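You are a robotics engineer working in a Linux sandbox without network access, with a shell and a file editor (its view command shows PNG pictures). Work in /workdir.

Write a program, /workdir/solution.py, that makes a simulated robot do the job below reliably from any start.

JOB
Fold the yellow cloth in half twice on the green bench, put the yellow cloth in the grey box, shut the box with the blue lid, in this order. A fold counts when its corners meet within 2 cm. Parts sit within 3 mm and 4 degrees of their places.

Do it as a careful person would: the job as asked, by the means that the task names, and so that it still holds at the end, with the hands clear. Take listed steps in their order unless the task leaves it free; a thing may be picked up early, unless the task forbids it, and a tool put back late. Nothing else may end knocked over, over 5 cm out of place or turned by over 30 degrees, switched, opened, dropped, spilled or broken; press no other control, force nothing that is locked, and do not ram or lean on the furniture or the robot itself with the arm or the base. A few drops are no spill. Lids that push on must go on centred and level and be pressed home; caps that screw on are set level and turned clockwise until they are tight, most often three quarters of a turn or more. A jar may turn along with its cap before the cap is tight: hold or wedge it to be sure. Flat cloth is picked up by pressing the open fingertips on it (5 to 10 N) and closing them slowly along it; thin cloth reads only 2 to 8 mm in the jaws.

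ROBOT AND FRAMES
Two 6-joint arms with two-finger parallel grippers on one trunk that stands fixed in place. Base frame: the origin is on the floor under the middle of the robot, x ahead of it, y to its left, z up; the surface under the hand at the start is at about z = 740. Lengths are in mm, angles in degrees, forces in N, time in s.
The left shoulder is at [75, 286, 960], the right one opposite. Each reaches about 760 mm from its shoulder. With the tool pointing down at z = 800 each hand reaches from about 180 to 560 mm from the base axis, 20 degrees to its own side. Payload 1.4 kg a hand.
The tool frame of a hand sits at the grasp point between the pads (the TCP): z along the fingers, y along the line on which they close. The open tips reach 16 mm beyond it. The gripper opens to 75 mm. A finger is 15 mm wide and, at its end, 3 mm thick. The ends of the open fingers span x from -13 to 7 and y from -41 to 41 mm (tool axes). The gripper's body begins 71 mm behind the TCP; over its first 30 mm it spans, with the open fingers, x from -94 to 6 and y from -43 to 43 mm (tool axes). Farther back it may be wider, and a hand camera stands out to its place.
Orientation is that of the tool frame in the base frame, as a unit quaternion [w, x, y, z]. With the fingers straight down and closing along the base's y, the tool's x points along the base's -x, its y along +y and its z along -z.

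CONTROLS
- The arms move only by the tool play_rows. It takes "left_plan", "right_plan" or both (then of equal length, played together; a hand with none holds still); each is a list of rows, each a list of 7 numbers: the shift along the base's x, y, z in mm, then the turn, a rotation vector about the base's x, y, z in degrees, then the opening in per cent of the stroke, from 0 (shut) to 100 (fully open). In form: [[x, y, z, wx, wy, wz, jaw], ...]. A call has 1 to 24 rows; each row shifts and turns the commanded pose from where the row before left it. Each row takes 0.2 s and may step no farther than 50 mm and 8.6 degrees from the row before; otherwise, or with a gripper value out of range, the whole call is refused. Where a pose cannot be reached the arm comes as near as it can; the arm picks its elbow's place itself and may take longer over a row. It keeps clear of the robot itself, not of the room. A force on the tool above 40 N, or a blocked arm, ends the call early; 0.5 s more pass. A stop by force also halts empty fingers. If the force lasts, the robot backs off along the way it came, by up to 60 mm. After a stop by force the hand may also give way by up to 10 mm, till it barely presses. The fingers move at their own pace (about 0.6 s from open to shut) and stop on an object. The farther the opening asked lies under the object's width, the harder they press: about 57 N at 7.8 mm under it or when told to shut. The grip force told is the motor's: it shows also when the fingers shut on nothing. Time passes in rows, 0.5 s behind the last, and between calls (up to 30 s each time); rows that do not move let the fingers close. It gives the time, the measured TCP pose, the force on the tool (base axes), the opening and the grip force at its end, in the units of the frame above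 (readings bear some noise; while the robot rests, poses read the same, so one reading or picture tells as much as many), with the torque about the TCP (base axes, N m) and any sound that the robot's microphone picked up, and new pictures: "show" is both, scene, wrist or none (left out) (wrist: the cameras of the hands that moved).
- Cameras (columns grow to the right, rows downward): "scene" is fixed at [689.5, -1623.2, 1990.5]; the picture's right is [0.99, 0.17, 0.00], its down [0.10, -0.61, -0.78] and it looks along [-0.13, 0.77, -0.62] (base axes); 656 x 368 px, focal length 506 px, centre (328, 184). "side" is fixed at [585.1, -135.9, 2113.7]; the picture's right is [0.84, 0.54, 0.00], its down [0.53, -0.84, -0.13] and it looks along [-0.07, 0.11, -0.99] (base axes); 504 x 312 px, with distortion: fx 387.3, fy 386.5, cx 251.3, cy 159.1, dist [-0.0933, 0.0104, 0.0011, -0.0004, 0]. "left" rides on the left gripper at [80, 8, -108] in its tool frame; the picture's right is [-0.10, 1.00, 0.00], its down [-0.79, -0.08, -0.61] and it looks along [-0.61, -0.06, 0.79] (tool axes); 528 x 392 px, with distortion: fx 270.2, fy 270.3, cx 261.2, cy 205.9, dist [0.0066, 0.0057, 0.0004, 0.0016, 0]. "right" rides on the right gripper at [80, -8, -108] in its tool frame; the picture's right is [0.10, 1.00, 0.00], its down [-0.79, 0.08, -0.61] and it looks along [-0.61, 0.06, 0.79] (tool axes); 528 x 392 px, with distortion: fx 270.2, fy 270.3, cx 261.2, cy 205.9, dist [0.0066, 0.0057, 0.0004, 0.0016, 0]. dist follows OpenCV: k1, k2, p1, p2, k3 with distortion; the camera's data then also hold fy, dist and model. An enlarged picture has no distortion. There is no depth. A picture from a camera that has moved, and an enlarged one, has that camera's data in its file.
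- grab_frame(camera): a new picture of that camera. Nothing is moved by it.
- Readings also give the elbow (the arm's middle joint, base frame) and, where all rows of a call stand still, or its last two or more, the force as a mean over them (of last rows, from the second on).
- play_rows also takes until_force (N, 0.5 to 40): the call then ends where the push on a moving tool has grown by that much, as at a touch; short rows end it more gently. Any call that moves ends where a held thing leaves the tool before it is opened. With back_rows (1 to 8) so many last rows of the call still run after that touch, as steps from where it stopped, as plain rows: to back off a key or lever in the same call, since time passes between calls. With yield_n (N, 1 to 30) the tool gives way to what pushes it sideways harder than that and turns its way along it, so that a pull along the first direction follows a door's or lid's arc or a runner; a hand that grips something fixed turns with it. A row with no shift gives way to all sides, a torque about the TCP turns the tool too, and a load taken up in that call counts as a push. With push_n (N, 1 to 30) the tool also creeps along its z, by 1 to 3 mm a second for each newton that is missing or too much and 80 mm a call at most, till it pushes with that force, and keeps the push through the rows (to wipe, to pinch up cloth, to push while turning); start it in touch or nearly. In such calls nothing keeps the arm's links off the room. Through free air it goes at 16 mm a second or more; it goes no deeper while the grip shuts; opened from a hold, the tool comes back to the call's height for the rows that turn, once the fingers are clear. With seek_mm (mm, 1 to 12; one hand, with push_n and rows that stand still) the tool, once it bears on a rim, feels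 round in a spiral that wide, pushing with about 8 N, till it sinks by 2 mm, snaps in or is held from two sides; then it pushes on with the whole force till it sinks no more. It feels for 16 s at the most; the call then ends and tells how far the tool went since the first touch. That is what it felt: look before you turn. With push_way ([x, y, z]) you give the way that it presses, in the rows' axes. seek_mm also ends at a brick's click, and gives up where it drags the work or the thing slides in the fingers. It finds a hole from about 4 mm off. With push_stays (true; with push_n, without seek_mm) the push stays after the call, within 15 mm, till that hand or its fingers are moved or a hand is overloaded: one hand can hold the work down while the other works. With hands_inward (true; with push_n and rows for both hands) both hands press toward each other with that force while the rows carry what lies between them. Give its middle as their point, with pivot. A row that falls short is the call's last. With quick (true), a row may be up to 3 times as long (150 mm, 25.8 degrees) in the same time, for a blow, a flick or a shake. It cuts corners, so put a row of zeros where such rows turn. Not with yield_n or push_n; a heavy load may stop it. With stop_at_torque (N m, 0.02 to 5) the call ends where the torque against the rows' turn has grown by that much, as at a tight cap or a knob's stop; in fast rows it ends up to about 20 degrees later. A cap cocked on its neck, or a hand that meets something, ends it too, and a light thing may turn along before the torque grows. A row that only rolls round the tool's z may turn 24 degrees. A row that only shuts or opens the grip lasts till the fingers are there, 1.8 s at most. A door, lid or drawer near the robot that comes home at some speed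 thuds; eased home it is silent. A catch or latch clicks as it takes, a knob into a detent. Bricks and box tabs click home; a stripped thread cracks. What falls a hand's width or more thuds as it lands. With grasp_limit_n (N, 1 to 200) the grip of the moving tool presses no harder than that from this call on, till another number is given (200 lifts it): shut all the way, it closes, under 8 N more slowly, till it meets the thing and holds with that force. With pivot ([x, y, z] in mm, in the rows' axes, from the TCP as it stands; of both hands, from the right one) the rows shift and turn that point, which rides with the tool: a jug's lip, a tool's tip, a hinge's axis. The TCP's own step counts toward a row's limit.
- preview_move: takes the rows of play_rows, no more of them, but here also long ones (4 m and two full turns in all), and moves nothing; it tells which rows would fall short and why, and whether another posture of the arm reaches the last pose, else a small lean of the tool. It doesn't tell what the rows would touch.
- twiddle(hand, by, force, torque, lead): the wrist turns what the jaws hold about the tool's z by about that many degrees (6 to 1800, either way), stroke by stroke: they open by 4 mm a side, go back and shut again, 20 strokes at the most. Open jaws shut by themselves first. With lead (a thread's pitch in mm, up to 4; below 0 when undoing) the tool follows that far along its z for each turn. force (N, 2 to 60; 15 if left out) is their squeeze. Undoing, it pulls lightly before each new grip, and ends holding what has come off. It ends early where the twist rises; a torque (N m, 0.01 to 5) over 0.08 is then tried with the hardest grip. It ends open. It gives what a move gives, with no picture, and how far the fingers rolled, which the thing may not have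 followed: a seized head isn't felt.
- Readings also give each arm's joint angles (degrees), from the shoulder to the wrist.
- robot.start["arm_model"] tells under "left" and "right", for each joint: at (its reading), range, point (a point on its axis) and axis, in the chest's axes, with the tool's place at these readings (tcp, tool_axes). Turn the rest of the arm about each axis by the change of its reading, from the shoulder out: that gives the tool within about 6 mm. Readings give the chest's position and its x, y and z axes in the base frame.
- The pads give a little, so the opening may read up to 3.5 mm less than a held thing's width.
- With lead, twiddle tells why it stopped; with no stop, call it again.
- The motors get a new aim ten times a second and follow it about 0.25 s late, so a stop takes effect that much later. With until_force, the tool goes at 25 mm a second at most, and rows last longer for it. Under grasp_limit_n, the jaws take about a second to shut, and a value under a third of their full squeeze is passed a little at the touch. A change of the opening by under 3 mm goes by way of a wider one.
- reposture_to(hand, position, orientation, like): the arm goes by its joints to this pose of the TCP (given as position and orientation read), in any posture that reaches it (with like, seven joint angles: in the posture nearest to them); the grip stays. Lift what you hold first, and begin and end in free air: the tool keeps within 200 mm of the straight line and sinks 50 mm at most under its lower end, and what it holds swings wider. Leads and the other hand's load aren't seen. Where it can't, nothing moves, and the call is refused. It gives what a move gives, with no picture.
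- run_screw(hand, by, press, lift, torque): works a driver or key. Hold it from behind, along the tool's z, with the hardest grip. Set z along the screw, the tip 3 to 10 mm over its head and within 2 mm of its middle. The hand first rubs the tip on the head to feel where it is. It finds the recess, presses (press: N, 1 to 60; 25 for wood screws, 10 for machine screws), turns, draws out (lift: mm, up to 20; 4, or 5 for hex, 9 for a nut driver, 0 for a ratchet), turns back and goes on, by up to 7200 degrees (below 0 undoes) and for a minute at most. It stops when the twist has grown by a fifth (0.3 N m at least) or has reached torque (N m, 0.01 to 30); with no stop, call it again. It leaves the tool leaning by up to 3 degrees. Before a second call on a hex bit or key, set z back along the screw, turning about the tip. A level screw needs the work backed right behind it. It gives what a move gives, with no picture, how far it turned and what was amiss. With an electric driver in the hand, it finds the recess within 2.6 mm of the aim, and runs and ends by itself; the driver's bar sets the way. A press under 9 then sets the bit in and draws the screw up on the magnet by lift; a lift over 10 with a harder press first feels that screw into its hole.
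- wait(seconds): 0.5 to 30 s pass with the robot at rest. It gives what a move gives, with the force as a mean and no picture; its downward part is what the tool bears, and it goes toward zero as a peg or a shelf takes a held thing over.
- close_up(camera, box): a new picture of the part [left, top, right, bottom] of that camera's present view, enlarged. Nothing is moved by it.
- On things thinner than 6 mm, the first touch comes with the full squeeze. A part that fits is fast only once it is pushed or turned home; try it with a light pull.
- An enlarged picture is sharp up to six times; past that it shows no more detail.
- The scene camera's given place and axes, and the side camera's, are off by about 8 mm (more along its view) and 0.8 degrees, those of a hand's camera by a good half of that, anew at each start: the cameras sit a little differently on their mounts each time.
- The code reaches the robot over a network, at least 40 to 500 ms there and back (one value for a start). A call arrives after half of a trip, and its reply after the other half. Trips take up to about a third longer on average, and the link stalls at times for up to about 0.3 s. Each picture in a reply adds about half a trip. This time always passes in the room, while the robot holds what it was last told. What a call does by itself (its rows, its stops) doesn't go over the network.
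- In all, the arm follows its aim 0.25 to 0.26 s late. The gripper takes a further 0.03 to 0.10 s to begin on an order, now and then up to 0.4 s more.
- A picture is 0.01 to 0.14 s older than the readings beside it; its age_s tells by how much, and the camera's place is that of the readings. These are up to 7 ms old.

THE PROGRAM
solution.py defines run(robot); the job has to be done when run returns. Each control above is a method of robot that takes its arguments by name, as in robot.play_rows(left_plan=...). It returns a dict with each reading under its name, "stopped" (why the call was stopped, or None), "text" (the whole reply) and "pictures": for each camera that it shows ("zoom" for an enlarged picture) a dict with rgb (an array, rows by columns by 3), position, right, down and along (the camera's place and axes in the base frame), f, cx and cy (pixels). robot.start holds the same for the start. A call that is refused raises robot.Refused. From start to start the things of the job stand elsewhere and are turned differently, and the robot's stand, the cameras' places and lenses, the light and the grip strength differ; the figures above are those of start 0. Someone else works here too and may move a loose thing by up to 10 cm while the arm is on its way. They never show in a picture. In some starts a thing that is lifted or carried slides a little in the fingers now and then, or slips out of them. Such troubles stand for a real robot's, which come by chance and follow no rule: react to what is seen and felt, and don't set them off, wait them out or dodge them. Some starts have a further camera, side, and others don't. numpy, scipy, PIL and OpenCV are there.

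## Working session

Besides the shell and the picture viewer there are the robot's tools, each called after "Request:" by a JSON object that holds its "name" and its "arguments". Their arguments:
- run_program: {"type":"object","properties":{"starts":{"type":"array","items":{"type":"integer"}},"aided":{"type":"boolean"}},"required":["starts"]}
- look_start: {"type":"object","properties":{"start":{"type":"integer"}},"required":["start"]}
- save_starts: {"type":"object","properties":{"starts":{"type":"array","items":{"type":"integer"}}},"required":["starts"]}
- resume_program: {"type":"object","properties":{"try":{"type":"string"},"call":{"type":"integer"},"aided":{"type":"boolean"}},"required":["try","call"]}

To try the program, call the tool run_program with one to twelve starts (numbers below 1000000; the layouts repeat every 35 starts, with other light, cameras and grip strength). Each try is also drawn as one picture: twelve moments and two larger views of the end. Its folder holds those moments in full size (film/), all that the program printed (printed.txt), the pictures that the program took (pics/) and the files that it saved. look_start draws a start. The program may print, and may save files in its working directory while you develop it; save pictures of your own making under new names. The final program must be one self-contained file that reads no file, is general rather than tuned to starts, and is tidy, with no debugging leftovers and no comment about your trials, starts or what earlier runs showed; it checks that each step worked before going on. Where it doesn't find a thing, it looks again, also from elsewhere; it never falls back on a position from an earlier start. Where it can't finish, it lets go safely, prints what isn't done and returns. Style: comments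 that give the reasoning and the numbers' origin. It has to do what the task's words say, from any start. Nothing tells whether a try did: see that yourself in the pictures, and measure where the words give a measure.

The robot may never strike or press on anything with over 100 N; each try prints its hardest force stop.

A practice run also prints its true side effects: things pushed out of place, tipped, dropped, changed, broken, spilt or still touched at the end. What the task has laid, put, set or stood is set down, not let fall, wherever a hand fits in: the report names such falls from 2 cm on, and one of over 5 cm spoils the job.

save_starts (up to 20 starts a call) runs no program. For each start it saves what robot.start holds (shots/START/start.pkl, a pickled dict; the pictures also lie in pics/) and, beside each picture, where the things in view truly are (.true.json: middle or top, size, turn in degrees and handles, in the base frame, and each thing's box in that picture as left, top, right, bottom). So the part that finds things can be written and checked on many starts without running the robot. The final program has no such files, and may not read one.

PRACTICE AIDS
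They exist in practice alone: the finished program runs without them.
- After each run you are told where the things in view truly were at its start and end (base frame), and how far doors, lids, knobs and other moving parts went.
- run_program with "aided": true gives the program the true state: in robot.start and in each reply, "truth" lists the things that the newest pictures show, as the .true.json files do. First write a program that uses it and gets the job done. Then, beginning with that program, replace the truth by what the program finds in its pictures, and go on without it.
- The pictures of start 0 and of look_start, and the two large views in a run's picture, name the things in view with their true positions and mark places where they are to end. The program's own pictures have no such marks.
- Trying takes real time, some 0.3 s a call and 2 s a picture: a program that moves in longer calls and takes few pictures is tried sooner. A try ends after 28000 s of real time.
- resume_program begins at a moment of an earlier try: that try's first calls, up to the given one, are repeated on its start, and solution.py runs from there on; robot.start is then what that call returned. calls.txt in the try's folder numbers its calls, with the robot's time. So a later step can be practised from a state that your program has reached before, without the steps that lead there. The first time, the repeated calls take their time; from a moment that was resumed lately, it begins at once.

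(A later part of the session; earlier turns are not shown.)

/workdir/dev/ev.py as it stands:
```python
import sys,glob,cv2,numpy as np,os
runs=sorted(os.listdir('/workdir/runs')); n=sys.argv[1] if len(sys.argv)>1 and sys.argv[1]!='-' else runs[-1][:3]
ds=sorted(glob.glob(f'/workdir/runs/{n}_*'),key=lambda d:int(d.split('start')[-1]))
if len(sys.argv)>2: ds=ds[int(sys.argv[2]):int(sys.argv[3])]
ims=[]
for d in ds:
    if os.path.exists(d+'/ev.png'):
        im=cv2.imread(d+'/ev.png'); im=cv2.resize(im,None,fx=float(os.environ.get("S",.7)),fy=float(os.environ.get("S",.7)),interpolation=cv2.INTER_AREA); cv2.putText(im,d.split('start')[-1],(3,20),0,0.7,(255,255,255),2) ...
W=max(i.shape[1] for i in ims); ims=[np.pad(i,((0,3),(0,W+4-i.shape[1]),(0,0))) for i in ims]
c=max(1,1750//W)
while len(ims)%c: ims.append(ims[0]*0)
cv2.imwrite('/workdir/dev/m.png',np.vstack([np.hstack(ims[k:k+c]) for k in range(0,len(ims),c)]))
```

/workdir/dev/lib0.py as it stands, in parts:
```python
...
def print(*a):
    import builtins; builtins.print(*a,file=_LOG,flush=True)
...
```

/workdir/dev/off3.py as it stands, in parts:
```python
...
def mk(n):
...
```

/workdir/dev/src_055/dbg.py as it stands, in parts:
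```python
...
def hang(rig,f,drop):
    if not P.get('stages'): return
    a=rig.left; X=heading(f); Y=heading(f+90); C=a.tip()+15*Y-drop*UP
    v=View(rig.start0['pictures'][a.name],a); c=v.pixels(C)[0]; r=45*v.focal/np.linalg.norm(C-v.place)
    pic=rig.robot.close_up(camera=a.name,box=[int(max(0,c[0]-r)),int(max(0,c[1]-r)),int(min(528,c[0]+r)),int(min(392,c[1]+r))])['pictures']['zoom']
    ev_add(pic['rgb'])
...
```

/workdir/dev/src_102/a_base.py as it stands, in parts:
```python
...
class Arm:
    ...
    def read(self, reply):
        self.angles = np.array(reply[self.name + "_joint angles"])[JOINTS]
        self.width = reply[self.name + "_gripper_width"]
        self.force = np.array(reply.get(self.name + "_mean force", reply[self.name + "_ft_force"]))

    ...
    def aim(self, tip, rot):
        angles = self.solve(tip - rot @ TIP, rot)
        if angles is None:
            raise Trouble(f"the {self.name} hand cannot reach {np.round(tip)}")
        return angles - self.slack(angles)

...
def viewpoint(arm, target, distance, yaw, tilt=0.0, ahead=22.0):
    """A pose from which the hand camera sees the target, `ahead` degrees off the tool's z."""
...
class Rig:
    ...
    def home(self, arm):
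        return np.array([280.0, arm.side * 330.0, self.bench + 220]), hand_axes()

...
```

View /workdir/dev/m.png

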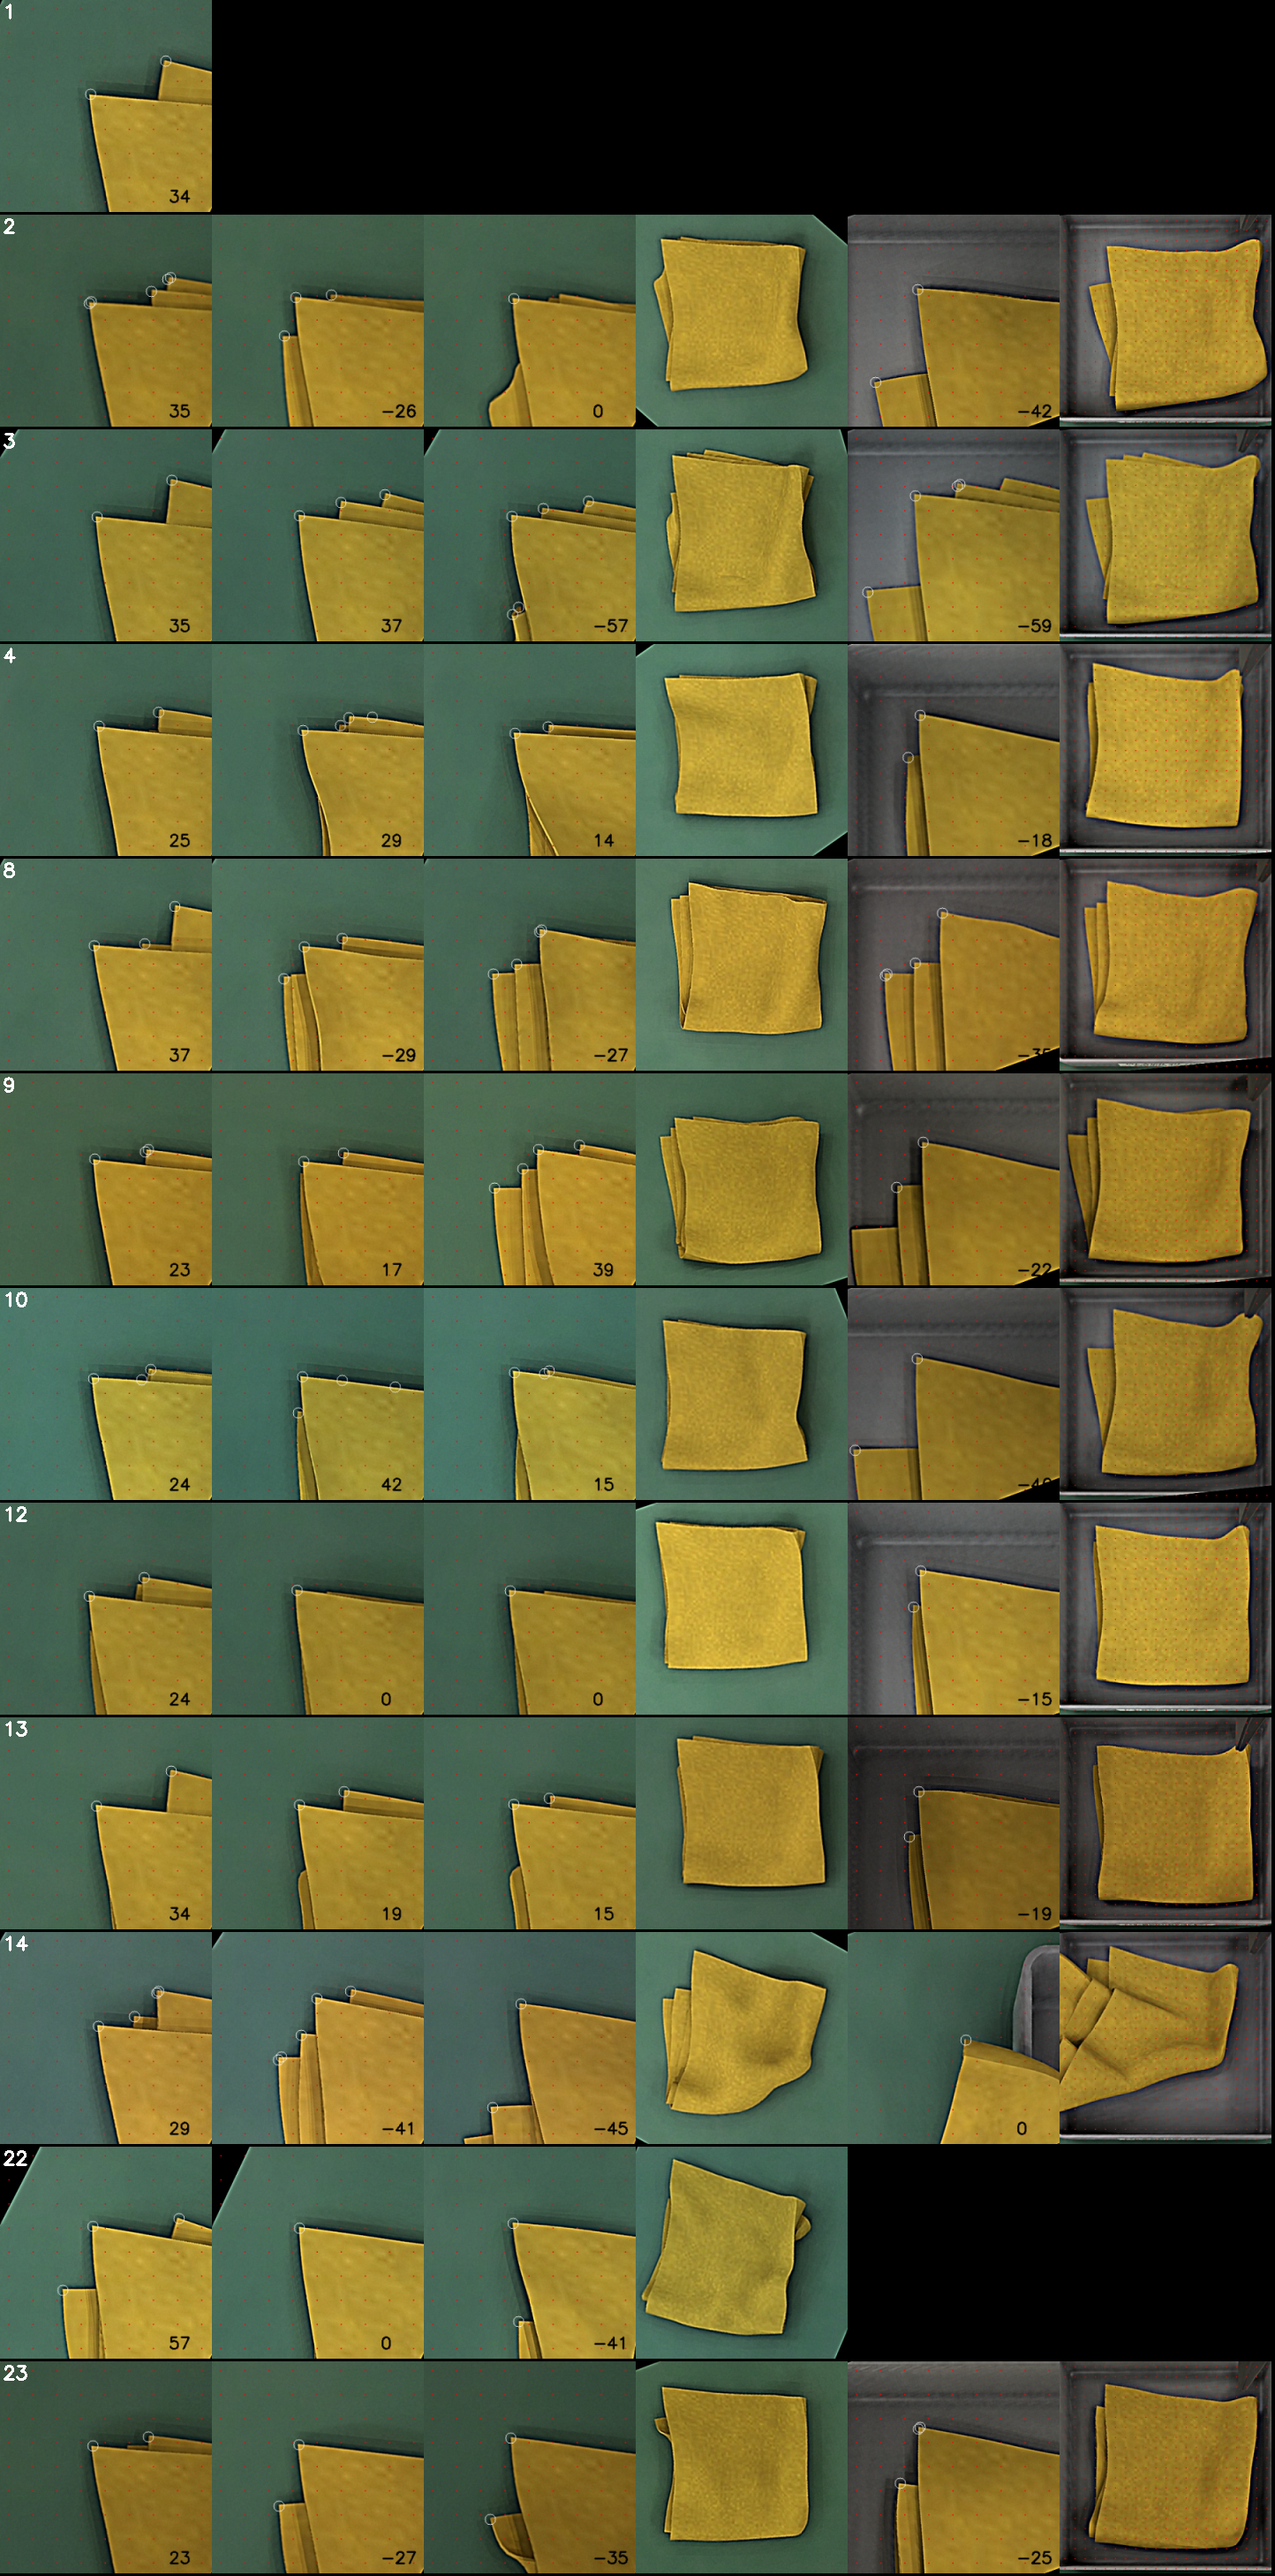

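```bash
cd /workdir; grep -A6 "STOPPED 128" runs/103_start1/log.txt | cut -c1-260; grep -A3 "STOPPED 213" runs/103_start22/log.txt | cut -c1-260; grep -h "^VAR" runs/0[7-9]*/log.txt runs/10*/log.txt >/dev/null; for n in $(ls runs | cut -c1-3 | uniq | tail -36); do f=$(ls -d runs/${n}_* | head -1); echo "$n $(grep -h '^VAR=' $f/solution.py | grep -o "offs[=':]*[^)]*)" | sort | uniq -c | tr '\n' ' ' | tr -s ' ' | cut -c1-200) D:$(grep -o 'offs=([^)]*)' $f/solution.py | tail -1)"; done; head -5 dev/e41.py | cut -c1-250
```

```text
STOPPED 128.9 ['left hand short: row 2 (row 2: joint 4 at its end (1 is at the shoulder); short by 35.0 mm and 8.0 degree'] [75.1, 75.1]
settled r 133.4 [ 312.8 -305.5  904.5] err [-130.5 -222.8  131.3] [-3.7 11.5  4.3] F [ 0.7 -0.1  0.1] w 75.1
edge again 0.34
settled r 137.9 [ 313.5 -297.9  889.9] err [-130.5 -223.5  132.7] [-3.6 10.9  4.4] F [ 0.1 -0.3  0.4] w 60.0
gather 60 4 0.0 -238.05
TROUBLE fold the fingers did not get the cloth
STOPPED 213.7 ['left hand short: row 8 (row 8: joint 4 at its end (1 is at the shoulder); short by 6.0 mm and 1.0 degrees'] [74.9, 74.7]
tips -40.81 [[12.0, 7.0], [-29.0, 4.0]]
spot box 0.51 (array([ 400. , -376. ,  784.8]), 0.0)
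trace box [ 400.2 -377.2  783.5] [-0.1  0.1 -0.3] [48 56  9 47] 160 0.15
068  D:
069  D:
070  D:offs=(0.5,-1)
071  D:
072  D:offs=(0.5,-1)
073  D:offs=(0.5,-1)
074  D:offs=(0.5,-1)
075  D:offs=(0.5,-1)
076  D:offs=(0.5,-1)
077  D:offs=(0.5,-1)
078  D:offs=(0.5,-1)
079  D:offs=(0.5,-1)
080  D:offs=(0.5,-1)
081  D:offs=(0.5,-1)
082  D:offs=(0.5,-1)
083  D:offs=(0.5,-1)
084  D:offs=(0.5,-1)
085  D:offs=(0.5,-1)
086  D:offs=(0.5,-1)
087  D:offs=(0.5,-1)
088  D:offs=(0.5,-1)
089  D:offs=(0.5,-1)
090  D:offs=(0.5,-1)
091  D:offs=(0,0)
092  D:offs=(0,0)
093  D:offs=(0,0)
094  D:offs=(0,0)
095  D:offs=(0,0)
096  D:offs=(0.5,-1)
097  2 offs=(-19,-1) 2 offs=(.5,-20)  D:offs=(.5,-20)
098  1 offs=(-11,-12.5) 1 offs=(-7,-17) 2 offs=(-9,-10.5)  D:offs=(-7,-17)
099  1 offs=(-3.5,-8) 2 offs=(-6,-10.5) 1 offs=(-8,-9)  D:offs=(-8,-9)
100  D:offs=(0.5,-1)
101  D:offs=(0.5,-1)
102  D:offs=(0.5,-1)
103  D:offs=(0.5,-1)
def let_go(rig): raise Done
D.update(ex=12,i=8,si=7,pt=(34,18),ct=28,chord=69,deeper=11,axis=45,gforce=6,g=70,a=15,b=62,d=18,pf=4,single=0)
def margin(view,point,inward):
    along=np.cross(UP,inward); depth=np.arange(-4,44,.5); across=np.arange(-20,20.1,2)
    grid=point+3*UP+depth[:,None,None]*inward+across[None,:,None]*along
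```

```bash
cd /workdir; python3 - <<'EOF'
import cv2,glob,numpy as np
ds=sorted(glob.glob('runs/103_*'),key=lambda d:int(d.split('start')[-1]))
ims=[]
for d in ds:
    im=cv2.imread(d+'/z01_inspect_l.png'); M=cv2.getRotationMatrix2D((220,220),45,1.25); im=cv2.warpAffine(im,M,(440,440),flags=cv2.INTER_CUBIC)[100:340]
    im=np.clip(im*3.-2.*cv2.GaussianBlur(im,(0,0),2),0,255).astype(np.uint8); cv2.putText(im,d.split('start')[-1],(3,20),0,0.7,(255,255,255),2); ims.append(im)
h=[cv2.resize(cv2.imread(f),(330,240)) for f in sorted(glob.glob('runs/103_*/z*hang.png'))[:4]]
cv2.imwrite('dev/m.png',np.vstack([np.hstack(ims[k:k+3]) for k in range(0,12,3)]+[np.hstack(h)]))
EOF
grep -h -A2 "carry r" runs/103_*/log.txt | grep -B1 "^trace box" | cut -c1-150 | grep -v "^--"
```

```text
spot box 0.13 (array([ 456. , -284. ,  784.7]), 6.000000000000001)
trace box [ 398.5 -370.7  784.7] [-0.2  0.1 -0.4] [66  6  0  0] 72 0.16
spot box 0.36 (array([ 396. , -376. ,  784.5]), 0.0)
trace box [ 398.4 -372.4  784.6] [-0.2  0.1 -0.1] [44 56 20 57] 178 0.13
spot box 0.2 (array([ 452. , -316. ,  783.1]), 0.0)
trace box [ 451.8 -325.7  783.3] [-0.1  0.3 -0.2] [65 28  0  0] 124 0.3
spot box 0.63 (array([ 448. , -324. ,  785.6]), 0.0)
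trace box [ 449.2 -320.9  783.3] [-0.1  0.2  0.3] [40 56 59 60] 219 0.24
spot box 0.11 (array([ 508. , -248. ,  783.5]), 6.000000000000001)
trace box [ 454.2 -326.7  783.3] [-0.2  0.2 -0. ] [67 16  0  0] 91 0.19
spot box 0.41 (array([ 448. , -324. ,  785.5]), 0.0)
trace box [ 452.8 -325.8  783.9] [-0.1  0.2  0.6] [41 58 55 62] 218 0.25
spot box 0.19 (array([ 404. , -372. ,  784.1]), 0.0)
trace box [ 403.1 -376.5  783.8] [-0.4  0.2 -0.8] [68 35  0  0] 129 0.32
spot box 0.42 (array([ 400. , -376. ,  785.1]), 0.0)
trace box [ 401.6 -374.3  784.1] [-0.2  0.1  0.3] [43  7 68 60] 178 0.18
spot box 0.17 (array([ 452. , -288. ,  784.1]), 6.000000000000001)
trace box [ 403.7 -378.8  784.3] [-0.2  0.2 -0.3] [64 13  0  0] 82 0.16
spot box 0.45 (array([ 396. , -376. ,  785.7]), 0.0)
trace box [ 401.1 -374.8  784.3] [-0.2  0.2  0.2] [43 59 66 63] 235 0.18
spot box 0.17 (array([ 440. , -296. ,  784.7]), 6.000000000000001)
trace box [ 396.8 -374.4  784.5] [-0.2  0.2 -0.2] [68 11  0  2] 88 0.16
spot box 0.61 (array([ 396. , -376. ,  784.9]), 0.0)
trace box [ 395.4 -374.   784.8] [-0.2  0.1 -0. ] [41 50 62 62] 236 0.19
spot box 0.15 (array([ 444. , -236. ,  783.9]), 0.0)
trace box [ 395.8 -327.4  783.9] [-0.1  0.2 -1. ] [62 20  0  0] 88 0.27
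spot box 0.4 (array([ 392. , -324. ,  785.3]), 0.0)
trace box [ 393.8 -322.2  783.9] [-0.2  0.2 -0.4] [41 58 71 63] 236 0.18
spot box 0.14 (array([ 396. , -316. ,  784.5]), 0.0)
trace box [ 394.3 -325.3  784.5] [ 0.1  0.2 -0.5] [64 22  0  0] 112 0.29
spot box 0.65 (array([ 396. , -320. ,  785.2]), 0.0)
trace box [ 393.2 -321.   784.5] [-0.2  0.2 -0.5] [42 60 49 61] 234 0.17
spot box 0.12 (array([ 504., -296.,  786.]), 0.0)
trace box [ 500.4 -375.1  786.1] [-0.2  0.  -0.1] [62  8  0  0] 71 0.14
spot box 0.54 (array([ 500. , -376. ,  785.9]), 0.0)
trace box [ 501.4 -374.9  786.3] [-0.3  0.1  0.3] [45 51 22 55] 179 0.24
spot box 0.14 (array([ 452. , -220. ,  784.4]), 6.000000000000001)
trace box [ 401.1 -318.9  784.5] [-0.1  0.1 -0.5] [64  4  0  0] 68 0.14
spot box 0.46 (array([ 400. , -320. ,  785.1]), 0.0)
trace box [ 399.6 -319.6  784.5] [-0.1  0.1  0.1] [44 61 34 59] 198 0.17
```

View /workdir/dev/m.png

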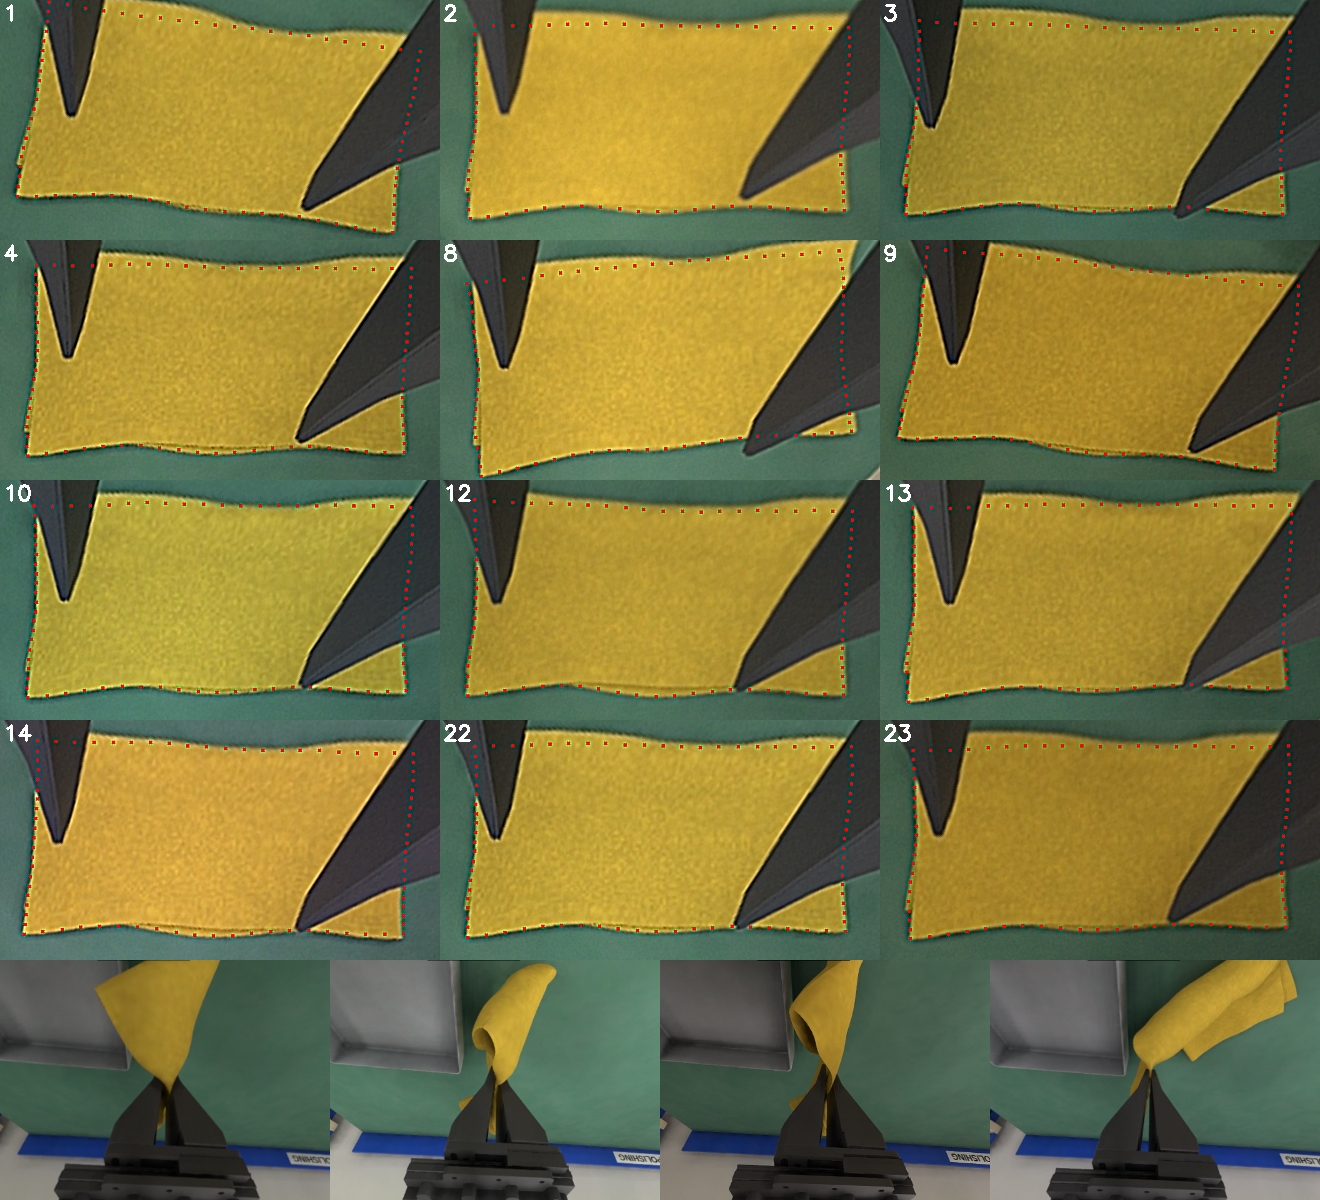

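```bash
cd /workdir; grep -h '^VAR=' runs/099_start2/solution.py; grep -h "^D.update\|^D=dict" runs/099_start2/solution.py | cut -c1-250; for d in $(ls -dv runs/099_*); do echo "${d##*start}: $(grep -E 'VAR|TROUBLE|^extents|^margin' $d/log.txt | cut -c1-70 | tr '\n' '|')"; done; S=.62 X=2600 python3 dev/ev.py 099 0 12; sed -n 1,60p dev/e41.py | cut -c1-220
```

```text
VAR={**{k:dict(offs=(-6,-10.5),depth=30) for k in (1,2,3)},**{k:dict(offs=(-6,-10.5),depth=22) for k in (4,8,9)},**{k:dict(offs=(-3.5,-8),depth=30) for k in (10,12,13)},**{k:dict(offs=(-8,-9),depth=38,open1=60) for k in (14,22,23)}}
D=dict(drag1=30,push=15,down=6,toes=(32,-16),toes2=(0,0),sa=20,sb=10,slope1=-15,open1=36,offs=(0.5,-1),near=30,far=12,open2=75,drag=70,diag=0,slope=0,twist=0,slack=0,
D.update(ex=12,i=8,si=7,pt=(34,18),ct=28,chord=69,deeper=11,axis=45,gforce=6,g=70,a=15,b=62,d=18,pf=4,single=0)
D.update(open1=55,toes=(0,0),sa=0,sb=0,slope1=0,again=2,depth=30,end=114,gt=5)
1: VAR {'offs': (-6, -10.5), 'depth': 30}|TROUBLE fold there is no room to lay the cloth|
2: VAR {'offs': (-6, -10.5), 'depth': 30}|margin 0.08 34.5|extents [123.0, 114.0] 6.0 3.1|
3: VAR {'offs': (-6, -10.5), 'depth': 30}|margin 0.19 35.0|extents [128.0, 113.0] 3.2 3.3|extents [130.0, 113.0] 3.4 3.3|extents [125.0, 115.0] 4.1 3.3|
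4: VAR {'offs': (-6, -10.5), 'depth': 22}|margin 0.16 25.5|extents [117.0, 130.0] 3.8 3.0|extents [111.0, 103.0] 8.8 3.0|TROUBLE fold the cloth lies crumpled|
8: VAR {'offs': (-6, -10.5), 'depth': 22}|margin 0.19 31.0|extents [126.0, 125.0] 3.2 2.0|
9: VAR {'offs': (-6, -10.5), 'depth': 22}|margin 0.23 19.5|extents [128.0, 121.0] 3.1 3.2|extents [128.0, 124.0] 2.9 3.2|extents [127.0, 118.0] 3.8 2.9|
10: VAR {'offs': (-3.5, -8), 'depth': 30}|margin 0.16 24.0|extents [125.0, 131.0] 8.1 2.4|extents [104.0, 118.0] 3.4 2.4|extents [106.0, 119.0] 3.3 2.4|
12: VAR {'offs': (-3.5, -8), 'depth': 30}|margin 0.12 16.0|extents [121.0, 115.0] 3.0 3.4|
13: VAR {'offs': (-3.5, -8), 'depth': 30}|margin 0.16 37.0|extents [128.0, 114.0] 3.5 3.1|extents [130.0, 110.0] 3.4 3.1|extents [127.0, 104.0] 3.4 3.1|
14: VAR {'offs': (-8, -9), 'depth': 38, 'open1': 60}|margin 0.17 23.5|extents [149.0, 118.0] 6.4 3.2|extents [138.0, 108.0] 6.5 3.2|extents [128.0, 117.0] 7.8 3.2|
22: VAR {'offs': (-8, -9), 'depth': 38, 'open1': 60}|margin 0.16 37.0|extents [124.0, 113.0] 3.7 3.3|
23: VAR {'offs': (-8, -9), 'depth': 38, 'open1': 60}|margin 0.18 36.0|extents [124.0, 111.0] 3.2 4.1|extents [120.0, 110.0] 3.3 4.1|
def let_go(rig): raise Done
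D.update(ex=12,i=8,si=7,pt=(34,18),ct=28,chord=69,deeper=11,axis=45,gforce=6,g=70,a=15,b=62,d=18,pf=4,single=0)
def margin(view,point,inward):
    along=np.cross(UP,inward); depth=np.arange(-4,44,.5); across=np.arange(-20,20.1,2)
    grid=point+3*UP+depth[:,None,None]*inward+across[None,:,None]*along
    shade=view.at(view.rgb.astype(np.float32)[...,0],view.pixels(grid).reshape(len(depth),len(across),2),1)
    best=(0,0)
    for slant in np.arange(-.15,.16,.05):
        prof=np.mean([np.interp(depth+slant*a,depth,shade[:,k]) for k,a in enumerate(across)],0)
        dip=(np.minimum(prof[:-10],prof[10:])-prof[5:-5])/np.median(prof)
        dip[depth[5:-5]<2.5]=0
        best=max(best,(dip.max(),depth[5:-5][dip.argmax()]))
    note('margin',best[0],best[1])
    return best[1] if best[0]>.04 else 26
def pinch_strip(rig, ends, out):
    left, right = ends; T=P['pt']
    near = strip_grips(rig, ends, (-6, -4), 26)
    rig.move([near], 80)
    rig.settle(near, 2)
    for arm, inward in zip(ends, (-out, out)):
        view=rig.look(arm)
        shift = edge_shift(view, ends[arm], inward, 25, 1)
        if shift is None:
            raise Trouble("the cloth has been moved")
        ends[arm] = ends[arm] + shift * inward
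        if arm is left: m=margin(view,ends[arm],inward); keep(view.rgb,'margin')
    insets = min(m+P["i"],np.linalg.norm(ends[left]-ends[right])-P['si']-103), P["si"]
    grips = strip_grips(rig, ends, insets, 1,T)
    note('span',np.linalg.norm(ends[left]-ends[right]),np.linalg.norm(grips[left][0] - grips[right][0]))
    if np.linalg.norm(grips[left][0] - grips[right][0])<124 and T[0]<34: T=P['pt']=(34,18); P['ct']=28; grips = strip_grips(rig, ends, insets, 1,T)
    rig.move([shifted(grips, 9 * UP)], 60)
    rig.settle(shifted(grips, 9 * UP))
    rig.press({left: grips[left]}, P["f"])
    rig.press({right: grips[right]}, P["force"])
    pinch(rig, {right: grips[right]}, STROKE)
    span = np.linalg.norm(grips[left][0] - grips[right][0])
    slack = span - math.sqrt(span ** 2 - (STROKE / 2) ** 2 - P["h"] ** 2)
    rig.move([{right: strip_grips(rig, ends, (0, P["si"] + inward), high, (30, tilt))[right]}
              for inward, high, tilt in ((3, 1, T[1]+2), (slack, P["h"], P['ct']))], 40)
    for n in range(P['again']+1):
        pinch(rig, {left: grips[left]}, STROKE)
        flaps = reaches_from(rig, left, -30 * out, np.cross(out, UP))
        note("extents", flaps, left.width, right.width)
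        if None in flaps or (abs(flaps[0]-flaps[1]-2)<10 and max(flaps)<128 and left.width<14) or n==P['again']: break
        rig.hold([left],list(np.linspace(left.width,STROKE,8)[1:])+[STROKE])
        grips[left]=grips[left][0]+np.clip((flaps[1]-flaps[0])/4,-5,5)*np.cross(out,UP),grips[left][1]
        rig.move([{left:shifted(grips,4*UP)[left]}],40); rig.settle({left:shifted(grips,4*UP)[left]}); rig.press({left: grips[left]}, P["f"])
    tz(rig, left, left.tip() + 15 * out, 50)
    if not (1.5 < left.width < 14 and 1.5 < right.width < 14): raise Trouble("the fingers did not get both layers")
    rig.move([{left: grips[left]}], 40)
    return grips
def strip_pic(rig,s):
    k=s.facing(heading(135)); w=s.normals[k]; al=np.cross(w,UP); homes(rig)
    p=rig.start0['pictures']['side']; M=s.middle; c=View(p).pixels(M)[0]; r=175*p['f']/np.linalg.norm(M-p['position'])
    v=View(rig.robot.close_up(camera='side',box=[int(c[0]-r),int(c[1]-r),int(c[0]+r),int(c[1]+r)])['pictures']['zoom'])
    g=M+(175-.5*np.arange(700))[:,None,None]*al+(100-.5*np.arange(400))[None,:,None]*w+3*UP
    px=v.pixels(g).reshape(700,400,2).astype(np.float32); im=sharp(cv2.remap(v.rgb,px[...,0],px[...,1],cv2.INTER_CUBIC),4); keep(im,'strip'); ev_add(im)
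def packet_pic(rig,s):
    C=max(s.corners,key=lambda p:p@[1,1,0])-[10,10,0]; homes(rig); whole(rig,s.middle)
    ev_add(dotted(over_tile(rig,C,AHEAD,heading(90),30,.2)))
```

View /workdir/dev/m.png

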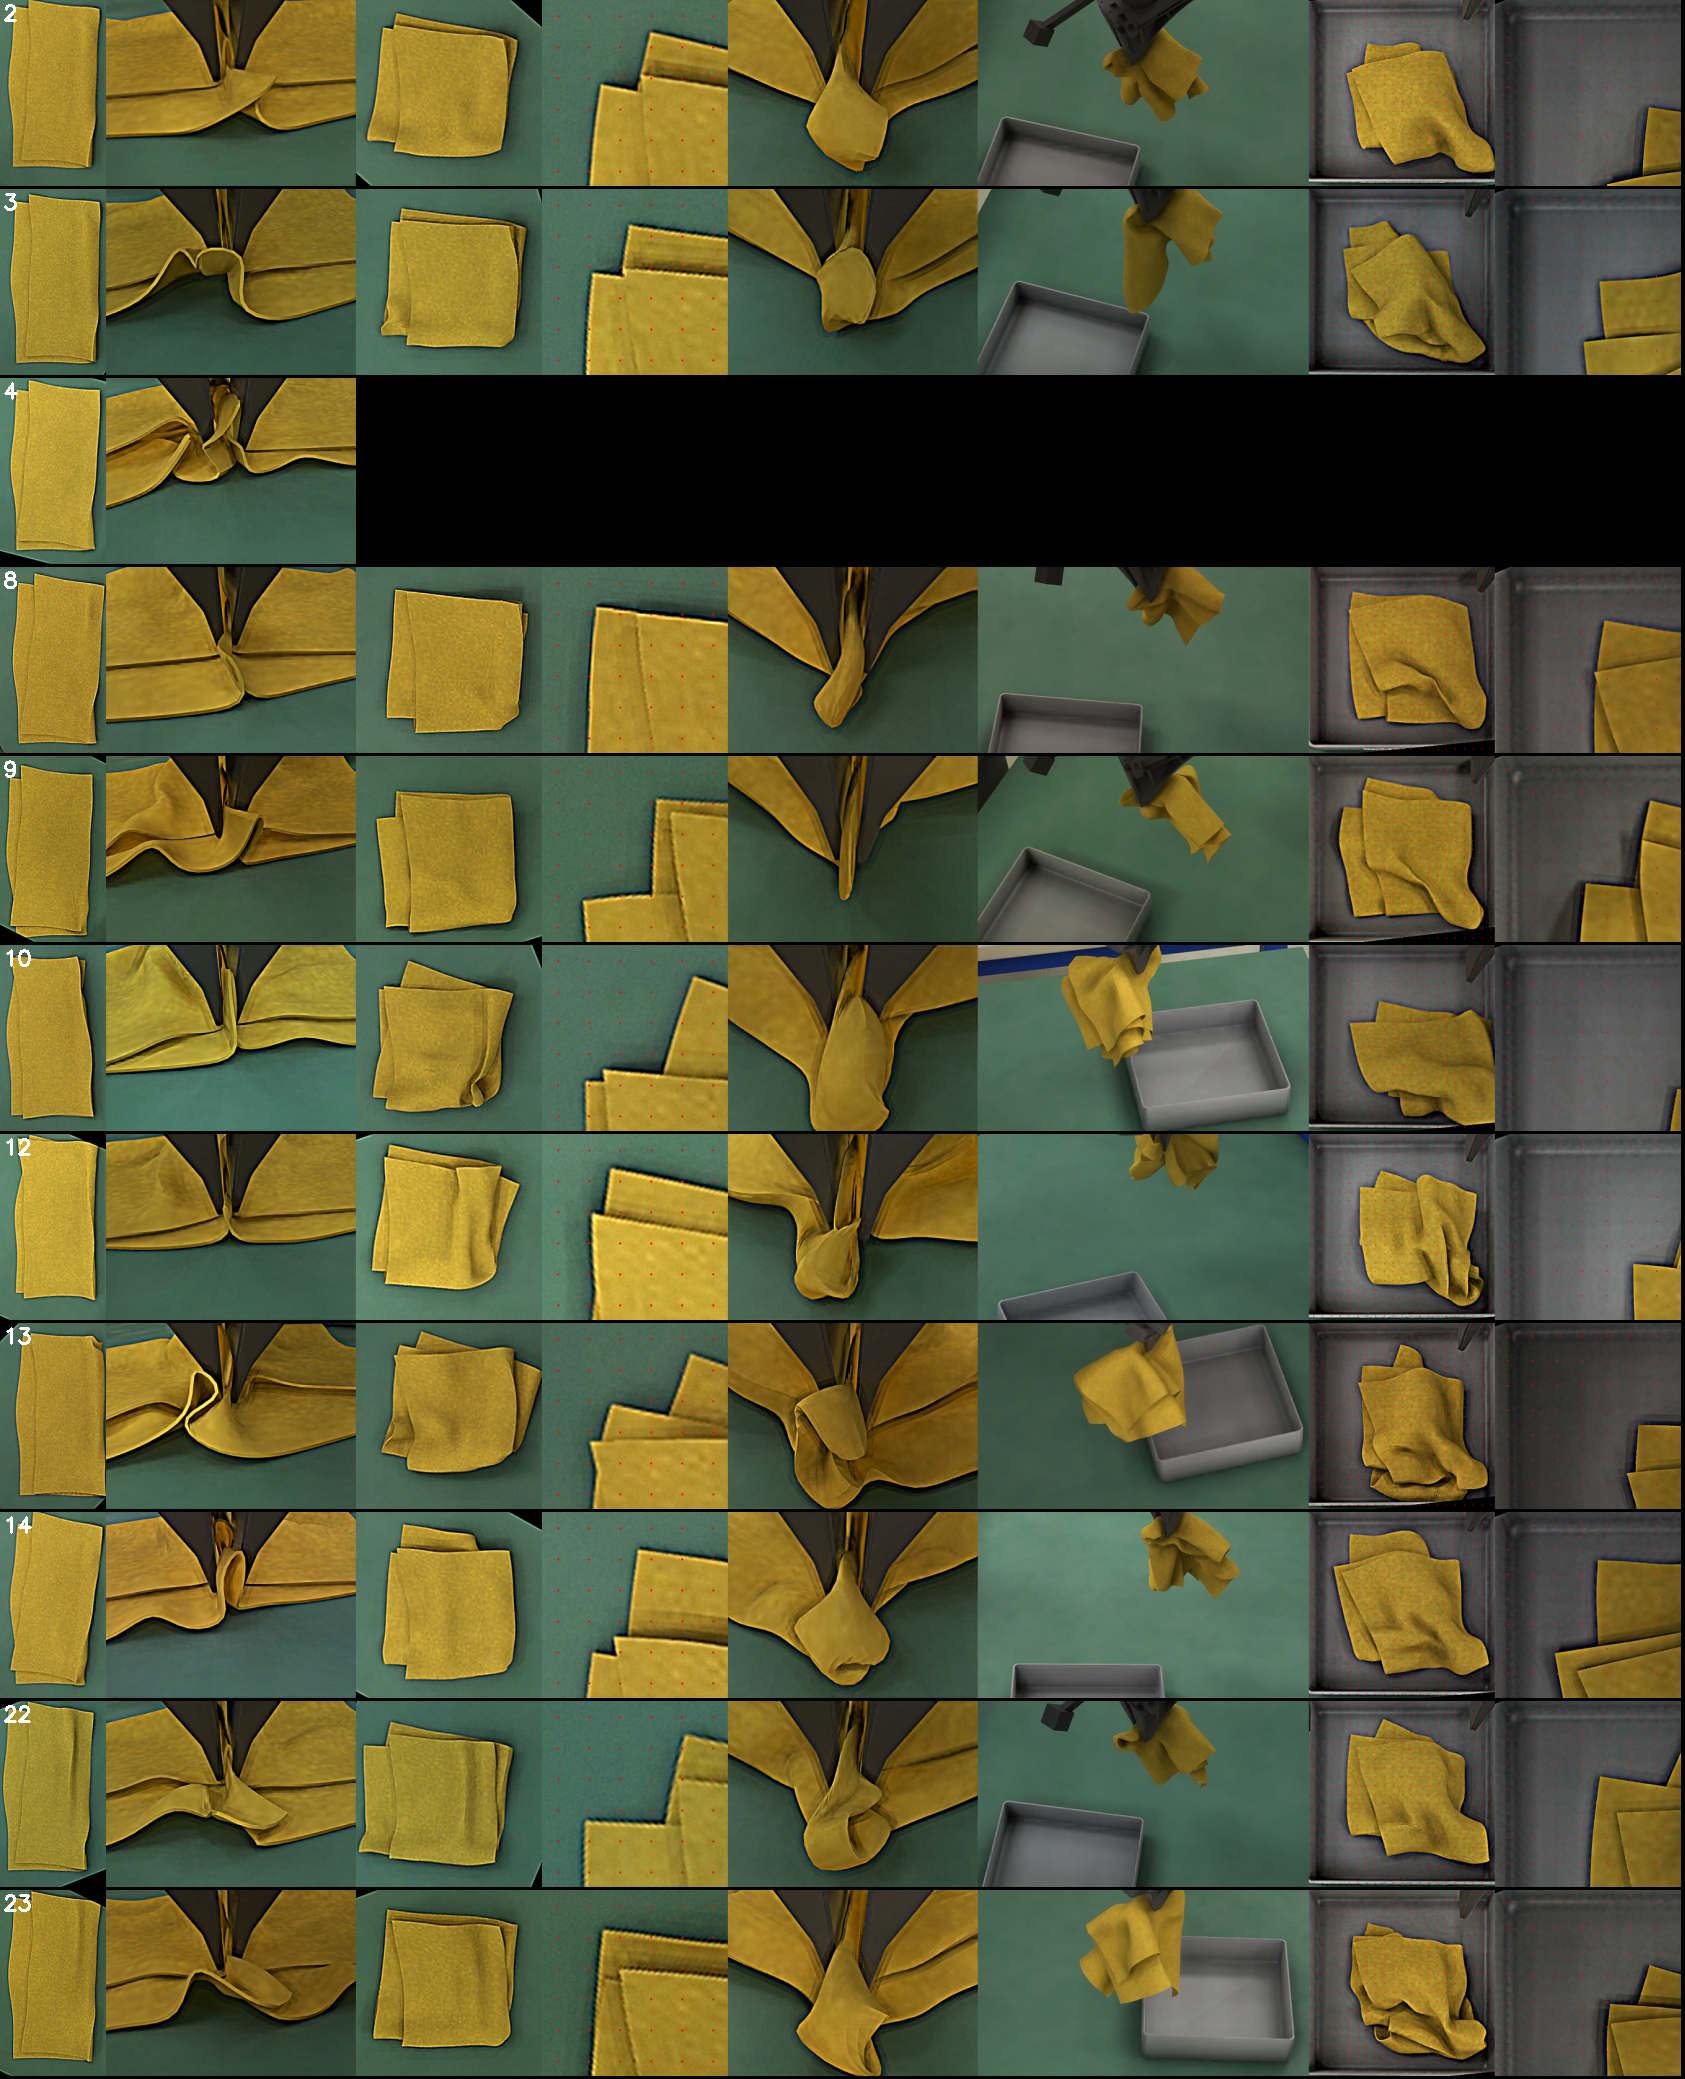

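```bash
cd /workdir; sed -n 76,90p runs/103_start1/calls.txt | cut -c1-200; grep -B3 "STOPPED 128" runs/103_start1/log.txt | cut -c1-200; cat > /tmp/t.py <<'EOF'
import sys,time
sys.argv=['x']
__name__='x'
exec(open('/workdir/dev/off3.py').read())
rig,t=mk(1); a=rig.left; print(a.limits.T, a.lengths, np.degrees(a.crook))
print('home',a.aim(*rig.home(a)))
print('insp',a.aim(*viewpoint(a,np.array([448,90,740.]),350,-65,ahead=19)))
for c in ([515,50],[530,40],[540,60],[520,130],[500,20]):
  for yaw in (-115,-100,-85):
    g=viewpoint(a,np.r_[c,743.],200,yaw,0,18); print(c,yaw,g[0],a.aim(*g),np.round(g[1][:,2],2).tolist())
EOF
python3 /tmp/t.py; grep -l "joint . at its end\|can't take\|stretched" runs/0[7-9]*/log.txt runs/1*/log.txt | while read f; do echo "$f $(grep -h "joint . at its end\|can't take\|stretched" $f | cut -c1-150|head -1)"; done
```

```text
76 123.1 s play_rows
77 123.2 s grab_frame
78 123.4 s grab_frame
79 126.4 s play_rows
80 127.2 s play_rows
81 127.4 s grab_frame
82 127.5 s grab_frame
83 127.7 s close_up
84 128.9 s play_rows
85 130.3 s play_rows
86 131.3 s play_rows
87 132.3 s play_rows
88 133.4 s play_rows
89 133.5 s grab_frame
90 134.8 s play_rows
spot lid 0.37 (array([444. , 244. , 748.2]), 0.0)
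inspect [[368.0, -86.0], [516.0, -110.0], [530.0, 51.0], [379.0, 51.0]] [150.7 162.1 151.3 137.3]
tips 34.14 [[18.0, -25.0], [5.0, 6.0]]
STOPPED 128.9 ['left hand short: row 2 (row 2: joint 4 at its end (1 is at the shoulder); short by 35.0 mm and 8.0 degree'] [75.1, 75.1]
[[-148.  -88.    2.  -88.    2. -118.]
 [ 173.  118.  175.   88.  178.  118.]] (263.9598611191949, 252.1645692796671, 74.04147733367813) 13.766459212990519
home [ -6.4  -0.8 105.8  74.5  90.   -6.4]
insp [ 29.9  29.4  70.7  74.3  90.1 -35.1]
[515, 50] -115 [498.2  44.9 809.6] [ 35.8  56.8  54.9  62.6  90.6 -79.3] [0.08, -0.04, -1.0]
[515, 50] -100 [500.7  42.2 809.9] [ 35.4  62.4  43.8  68.   90.6 -64.6] [0.08, -0.04, -1.0]
[515, 50] -85 [498.6  43.  809.5] [ 34.9  57.2  53.8  58.2  91.1 -50.2] [0.15, -0.08, -0.98]
[530, 40] -115 [513.2  34.9 809.6] [ 35.7  63.5  41.8  68.8  90.6 -79.3] [0.08, -0.04, -1.0]
[530, 40] -100 [510.6  35.  808.9] [ 35.6  58.6  51.5  59.   91.2 -64.5] [0.15, -0.08, -0.98]
[530, 40] -85 [513.6  33.  809.5] [ 34.9  64.2  40.2  64.7  91.  -50.2] [0.15, -0.08, -0.98]
[540, 60] -115 [523.1  54.7 809.6] [ 33.3  62.2  44.4  67.6  90.6 -81.7] [0.08, -0.04, -1.0]
[540, 60] -100 [520.4  54.5 808.8] [ 33.3  57.7  53.4  58.1  91.2 -66.8] [0.16, -0.08, -0.98]
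[540, 60] -85 [523.4  52.6 809.4] [ 32.6  63.   42.6  63.5  91.  -52.5] [0.16, -0.08, -0.98]
[520, 130] -115 [508.4 122.1 810.4] [ 27.3  53.8  60.2  65.3  90.  -87.7] [0.0, 0.0, -1.0]
[520, 130] -100 [510.8 119.3 810.4] [ 27.3  58.8  50.6  69.8  90.  -72.7] [0.0, 0.0, -1.0]
[520, 130] -85 [513.9 117.3 810.4] [ 26.7  65.1  38.4  75.7  90.  -58.3] [0.0, 0.0, -1.0]
[500, 20] -115 [483.4  15.2 809.7] [ 39.4  58.8  50.8  64.6  90.6 -75.7] [0.07, -0.05, -1.0]
[500, 20] -100 [485.8  12.5 810. ] [ 38.9  65.2  38.2  70.8  90.6 -61.1] [0.07, -0.05, -1.0]
[500, 20] -85 [484.   13.6 809.7] [ 38.3  59.   50.1  60.1  91.  -46.8] [0.15, -0.09, -0.98]
runs/080_start14/log.txt preview left hand would fall short: row 5, 6, 7, 8 (row 5: joint 3 at its end (1 is at the shoulder); short by 43.0 mm and 4.0 degrees; another postur
runs/085_start12/log.txt STOPPED 105.8 ["left hand short: row 1 (row 1: the arm can't take that pose from this posture; short by 0.0 mm and 3.0 de"] [11.6, 11.7]
runs/089_start14/log.txt STOPPED 166.0 ["left hand short: row 2 (row 2: the arm can't take that pose from this posture; short by 8.0 mm and 1.0 de"] [75.0]
runs/089_start23/log.txt STOPPED 194.0 ["left hand short: row 16 (row 16: the arm can't take that pose from this posture; short by 5.0 mm and 1.0 "] [75.0]
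runs/090_start10/log.txt STOPPED 144.3 ['left hand short: row 4 (row 4: joint 6 at its end (1 is at the shoulder); short by 7.0 mm and 4.0 degrees'] [74.9, 74.8]
runs/090_start14/log.txt STOPPED 181.0 ['right hand short: row 9 (row 9: joint 4 at its end (1 is at the shoulder); short by 4.0 mm and 1.0 degree'] [75.1, 75.3]
runs/090_start22/log.txt STOPPED 204.4 ['right hand short: row 2 (row 2: joint 4 at its end (1 is at the shoulder); short by 4.0 mm and 1.0 degree'] [74.9]
runs/090_start23/log.txt STOPPED 229.4 ['right hand short: row 1 (row 1: joint 4 at its end (1 is at the shoulder); short by 9.0 mm and 2.0 degree'] [75.0, 74.7]
runs/090_start8/log.txt STOPPED 161.9 ["left hand short: row 1 (row 1: the arm can't take that pose from this posture; short by 0.0 mm and 7.0 de"] [12.0, 12.2]
runs/093_start12/log.txt STOPPED 69.0 ['left hand short: row 2 (row 2: the arm is stretched; short by 4.0 mm and 0.0 degrees)'] [2.2, 2.0]
runs/093_start13/log.txt STOPPED 71.9 ['left hand short: row 3 (row 3: the arm is stretched; short by 6.0 mm and 0.0 degrees)'] [1.6, 1.9]
runs/093_start2/log.txt STOPPED 69.2 ['left hand short: row 3 (row 3: the arm is stretched; short by 10.0 mm and 0.0 degrees)'] [2.1, 2.0]
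runs/093_start3/log.txt STOPPED 138.0 ["right hand short: row 1 (row 1: the arm can't take that pose from this posture; short by 0.0 mm and 5.0 d"] [52.2, 9.9]
runs/094_start13/log.txt STOPPED 67.9 ['right hand short: row 14 (row 14: joint 4 at its end (1 is at the shoulder); short by 8.0 mm and 3.0 degr'] [74.6, 74.7]
runs/094_start2/log.txt STOPPED 64.9 ['right hand short: row 4 (row 4: joint 4 at its end (1 is at the shoulder); short by 11.0 mm and 8.0 degre'] [25.5, 24.9]
runs/095_start22/log.txt STOPPED 201.8 ["left hand short: row 13 (row 13: the arm can't take that pose from this posture; short by 9.0 mm and 2.0 "] [75.0]
runs/097_start12/log.txt STOPPED 197.6 ['left hand short: row 14 (row 14: joint 4 at its end (1 is at the shoulder); short by 10.0 mm and 3.0 degr'] [75.1]
runs/097_start2/log.txt STOPPED 175.9 ["left hand short: row 14 (row 14: the arm can't take that pose from this posture; short by 12.0 mm and 3.0"] [74.8]
runs/098_start1/log.txt STOPPED 191.3 ['left hand short: row 16 (row 16: joint 4 at its end (1 is at the shoulder); short by 8.0 mm and 2.0 degre'] [75.1]
runs/099_start13/log.txt STOPPED 117.3 ["left hand short: row 1 (row 1: the arm can't take that pose from this posture; short by 0.0 mm and 4.0 de"] [12.2]
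runs/099_start23/log.txt STOPPED 123.1 ["left hand short: row 1 (row 1: the arm can't take that pose from this posture; short by 0.0 mm and 5.0 de"] [13.5]
runs/103_start1/log.txt STOPPED 128.9 ['left hand short: row 2 (row 2: joint 4 at its end (1 is at the shoulder); short by 35.0 mm and 8.0 degree'] [75.1, 75.1]
runs/103_start22/log.txt STOPPED 213.7 ['left hand short: row 8 (row 8: joint 4 at its end (1 is at the shoulder); short by 6.0 mm and 1.0 degrees'] [74.9, 74.7]
```

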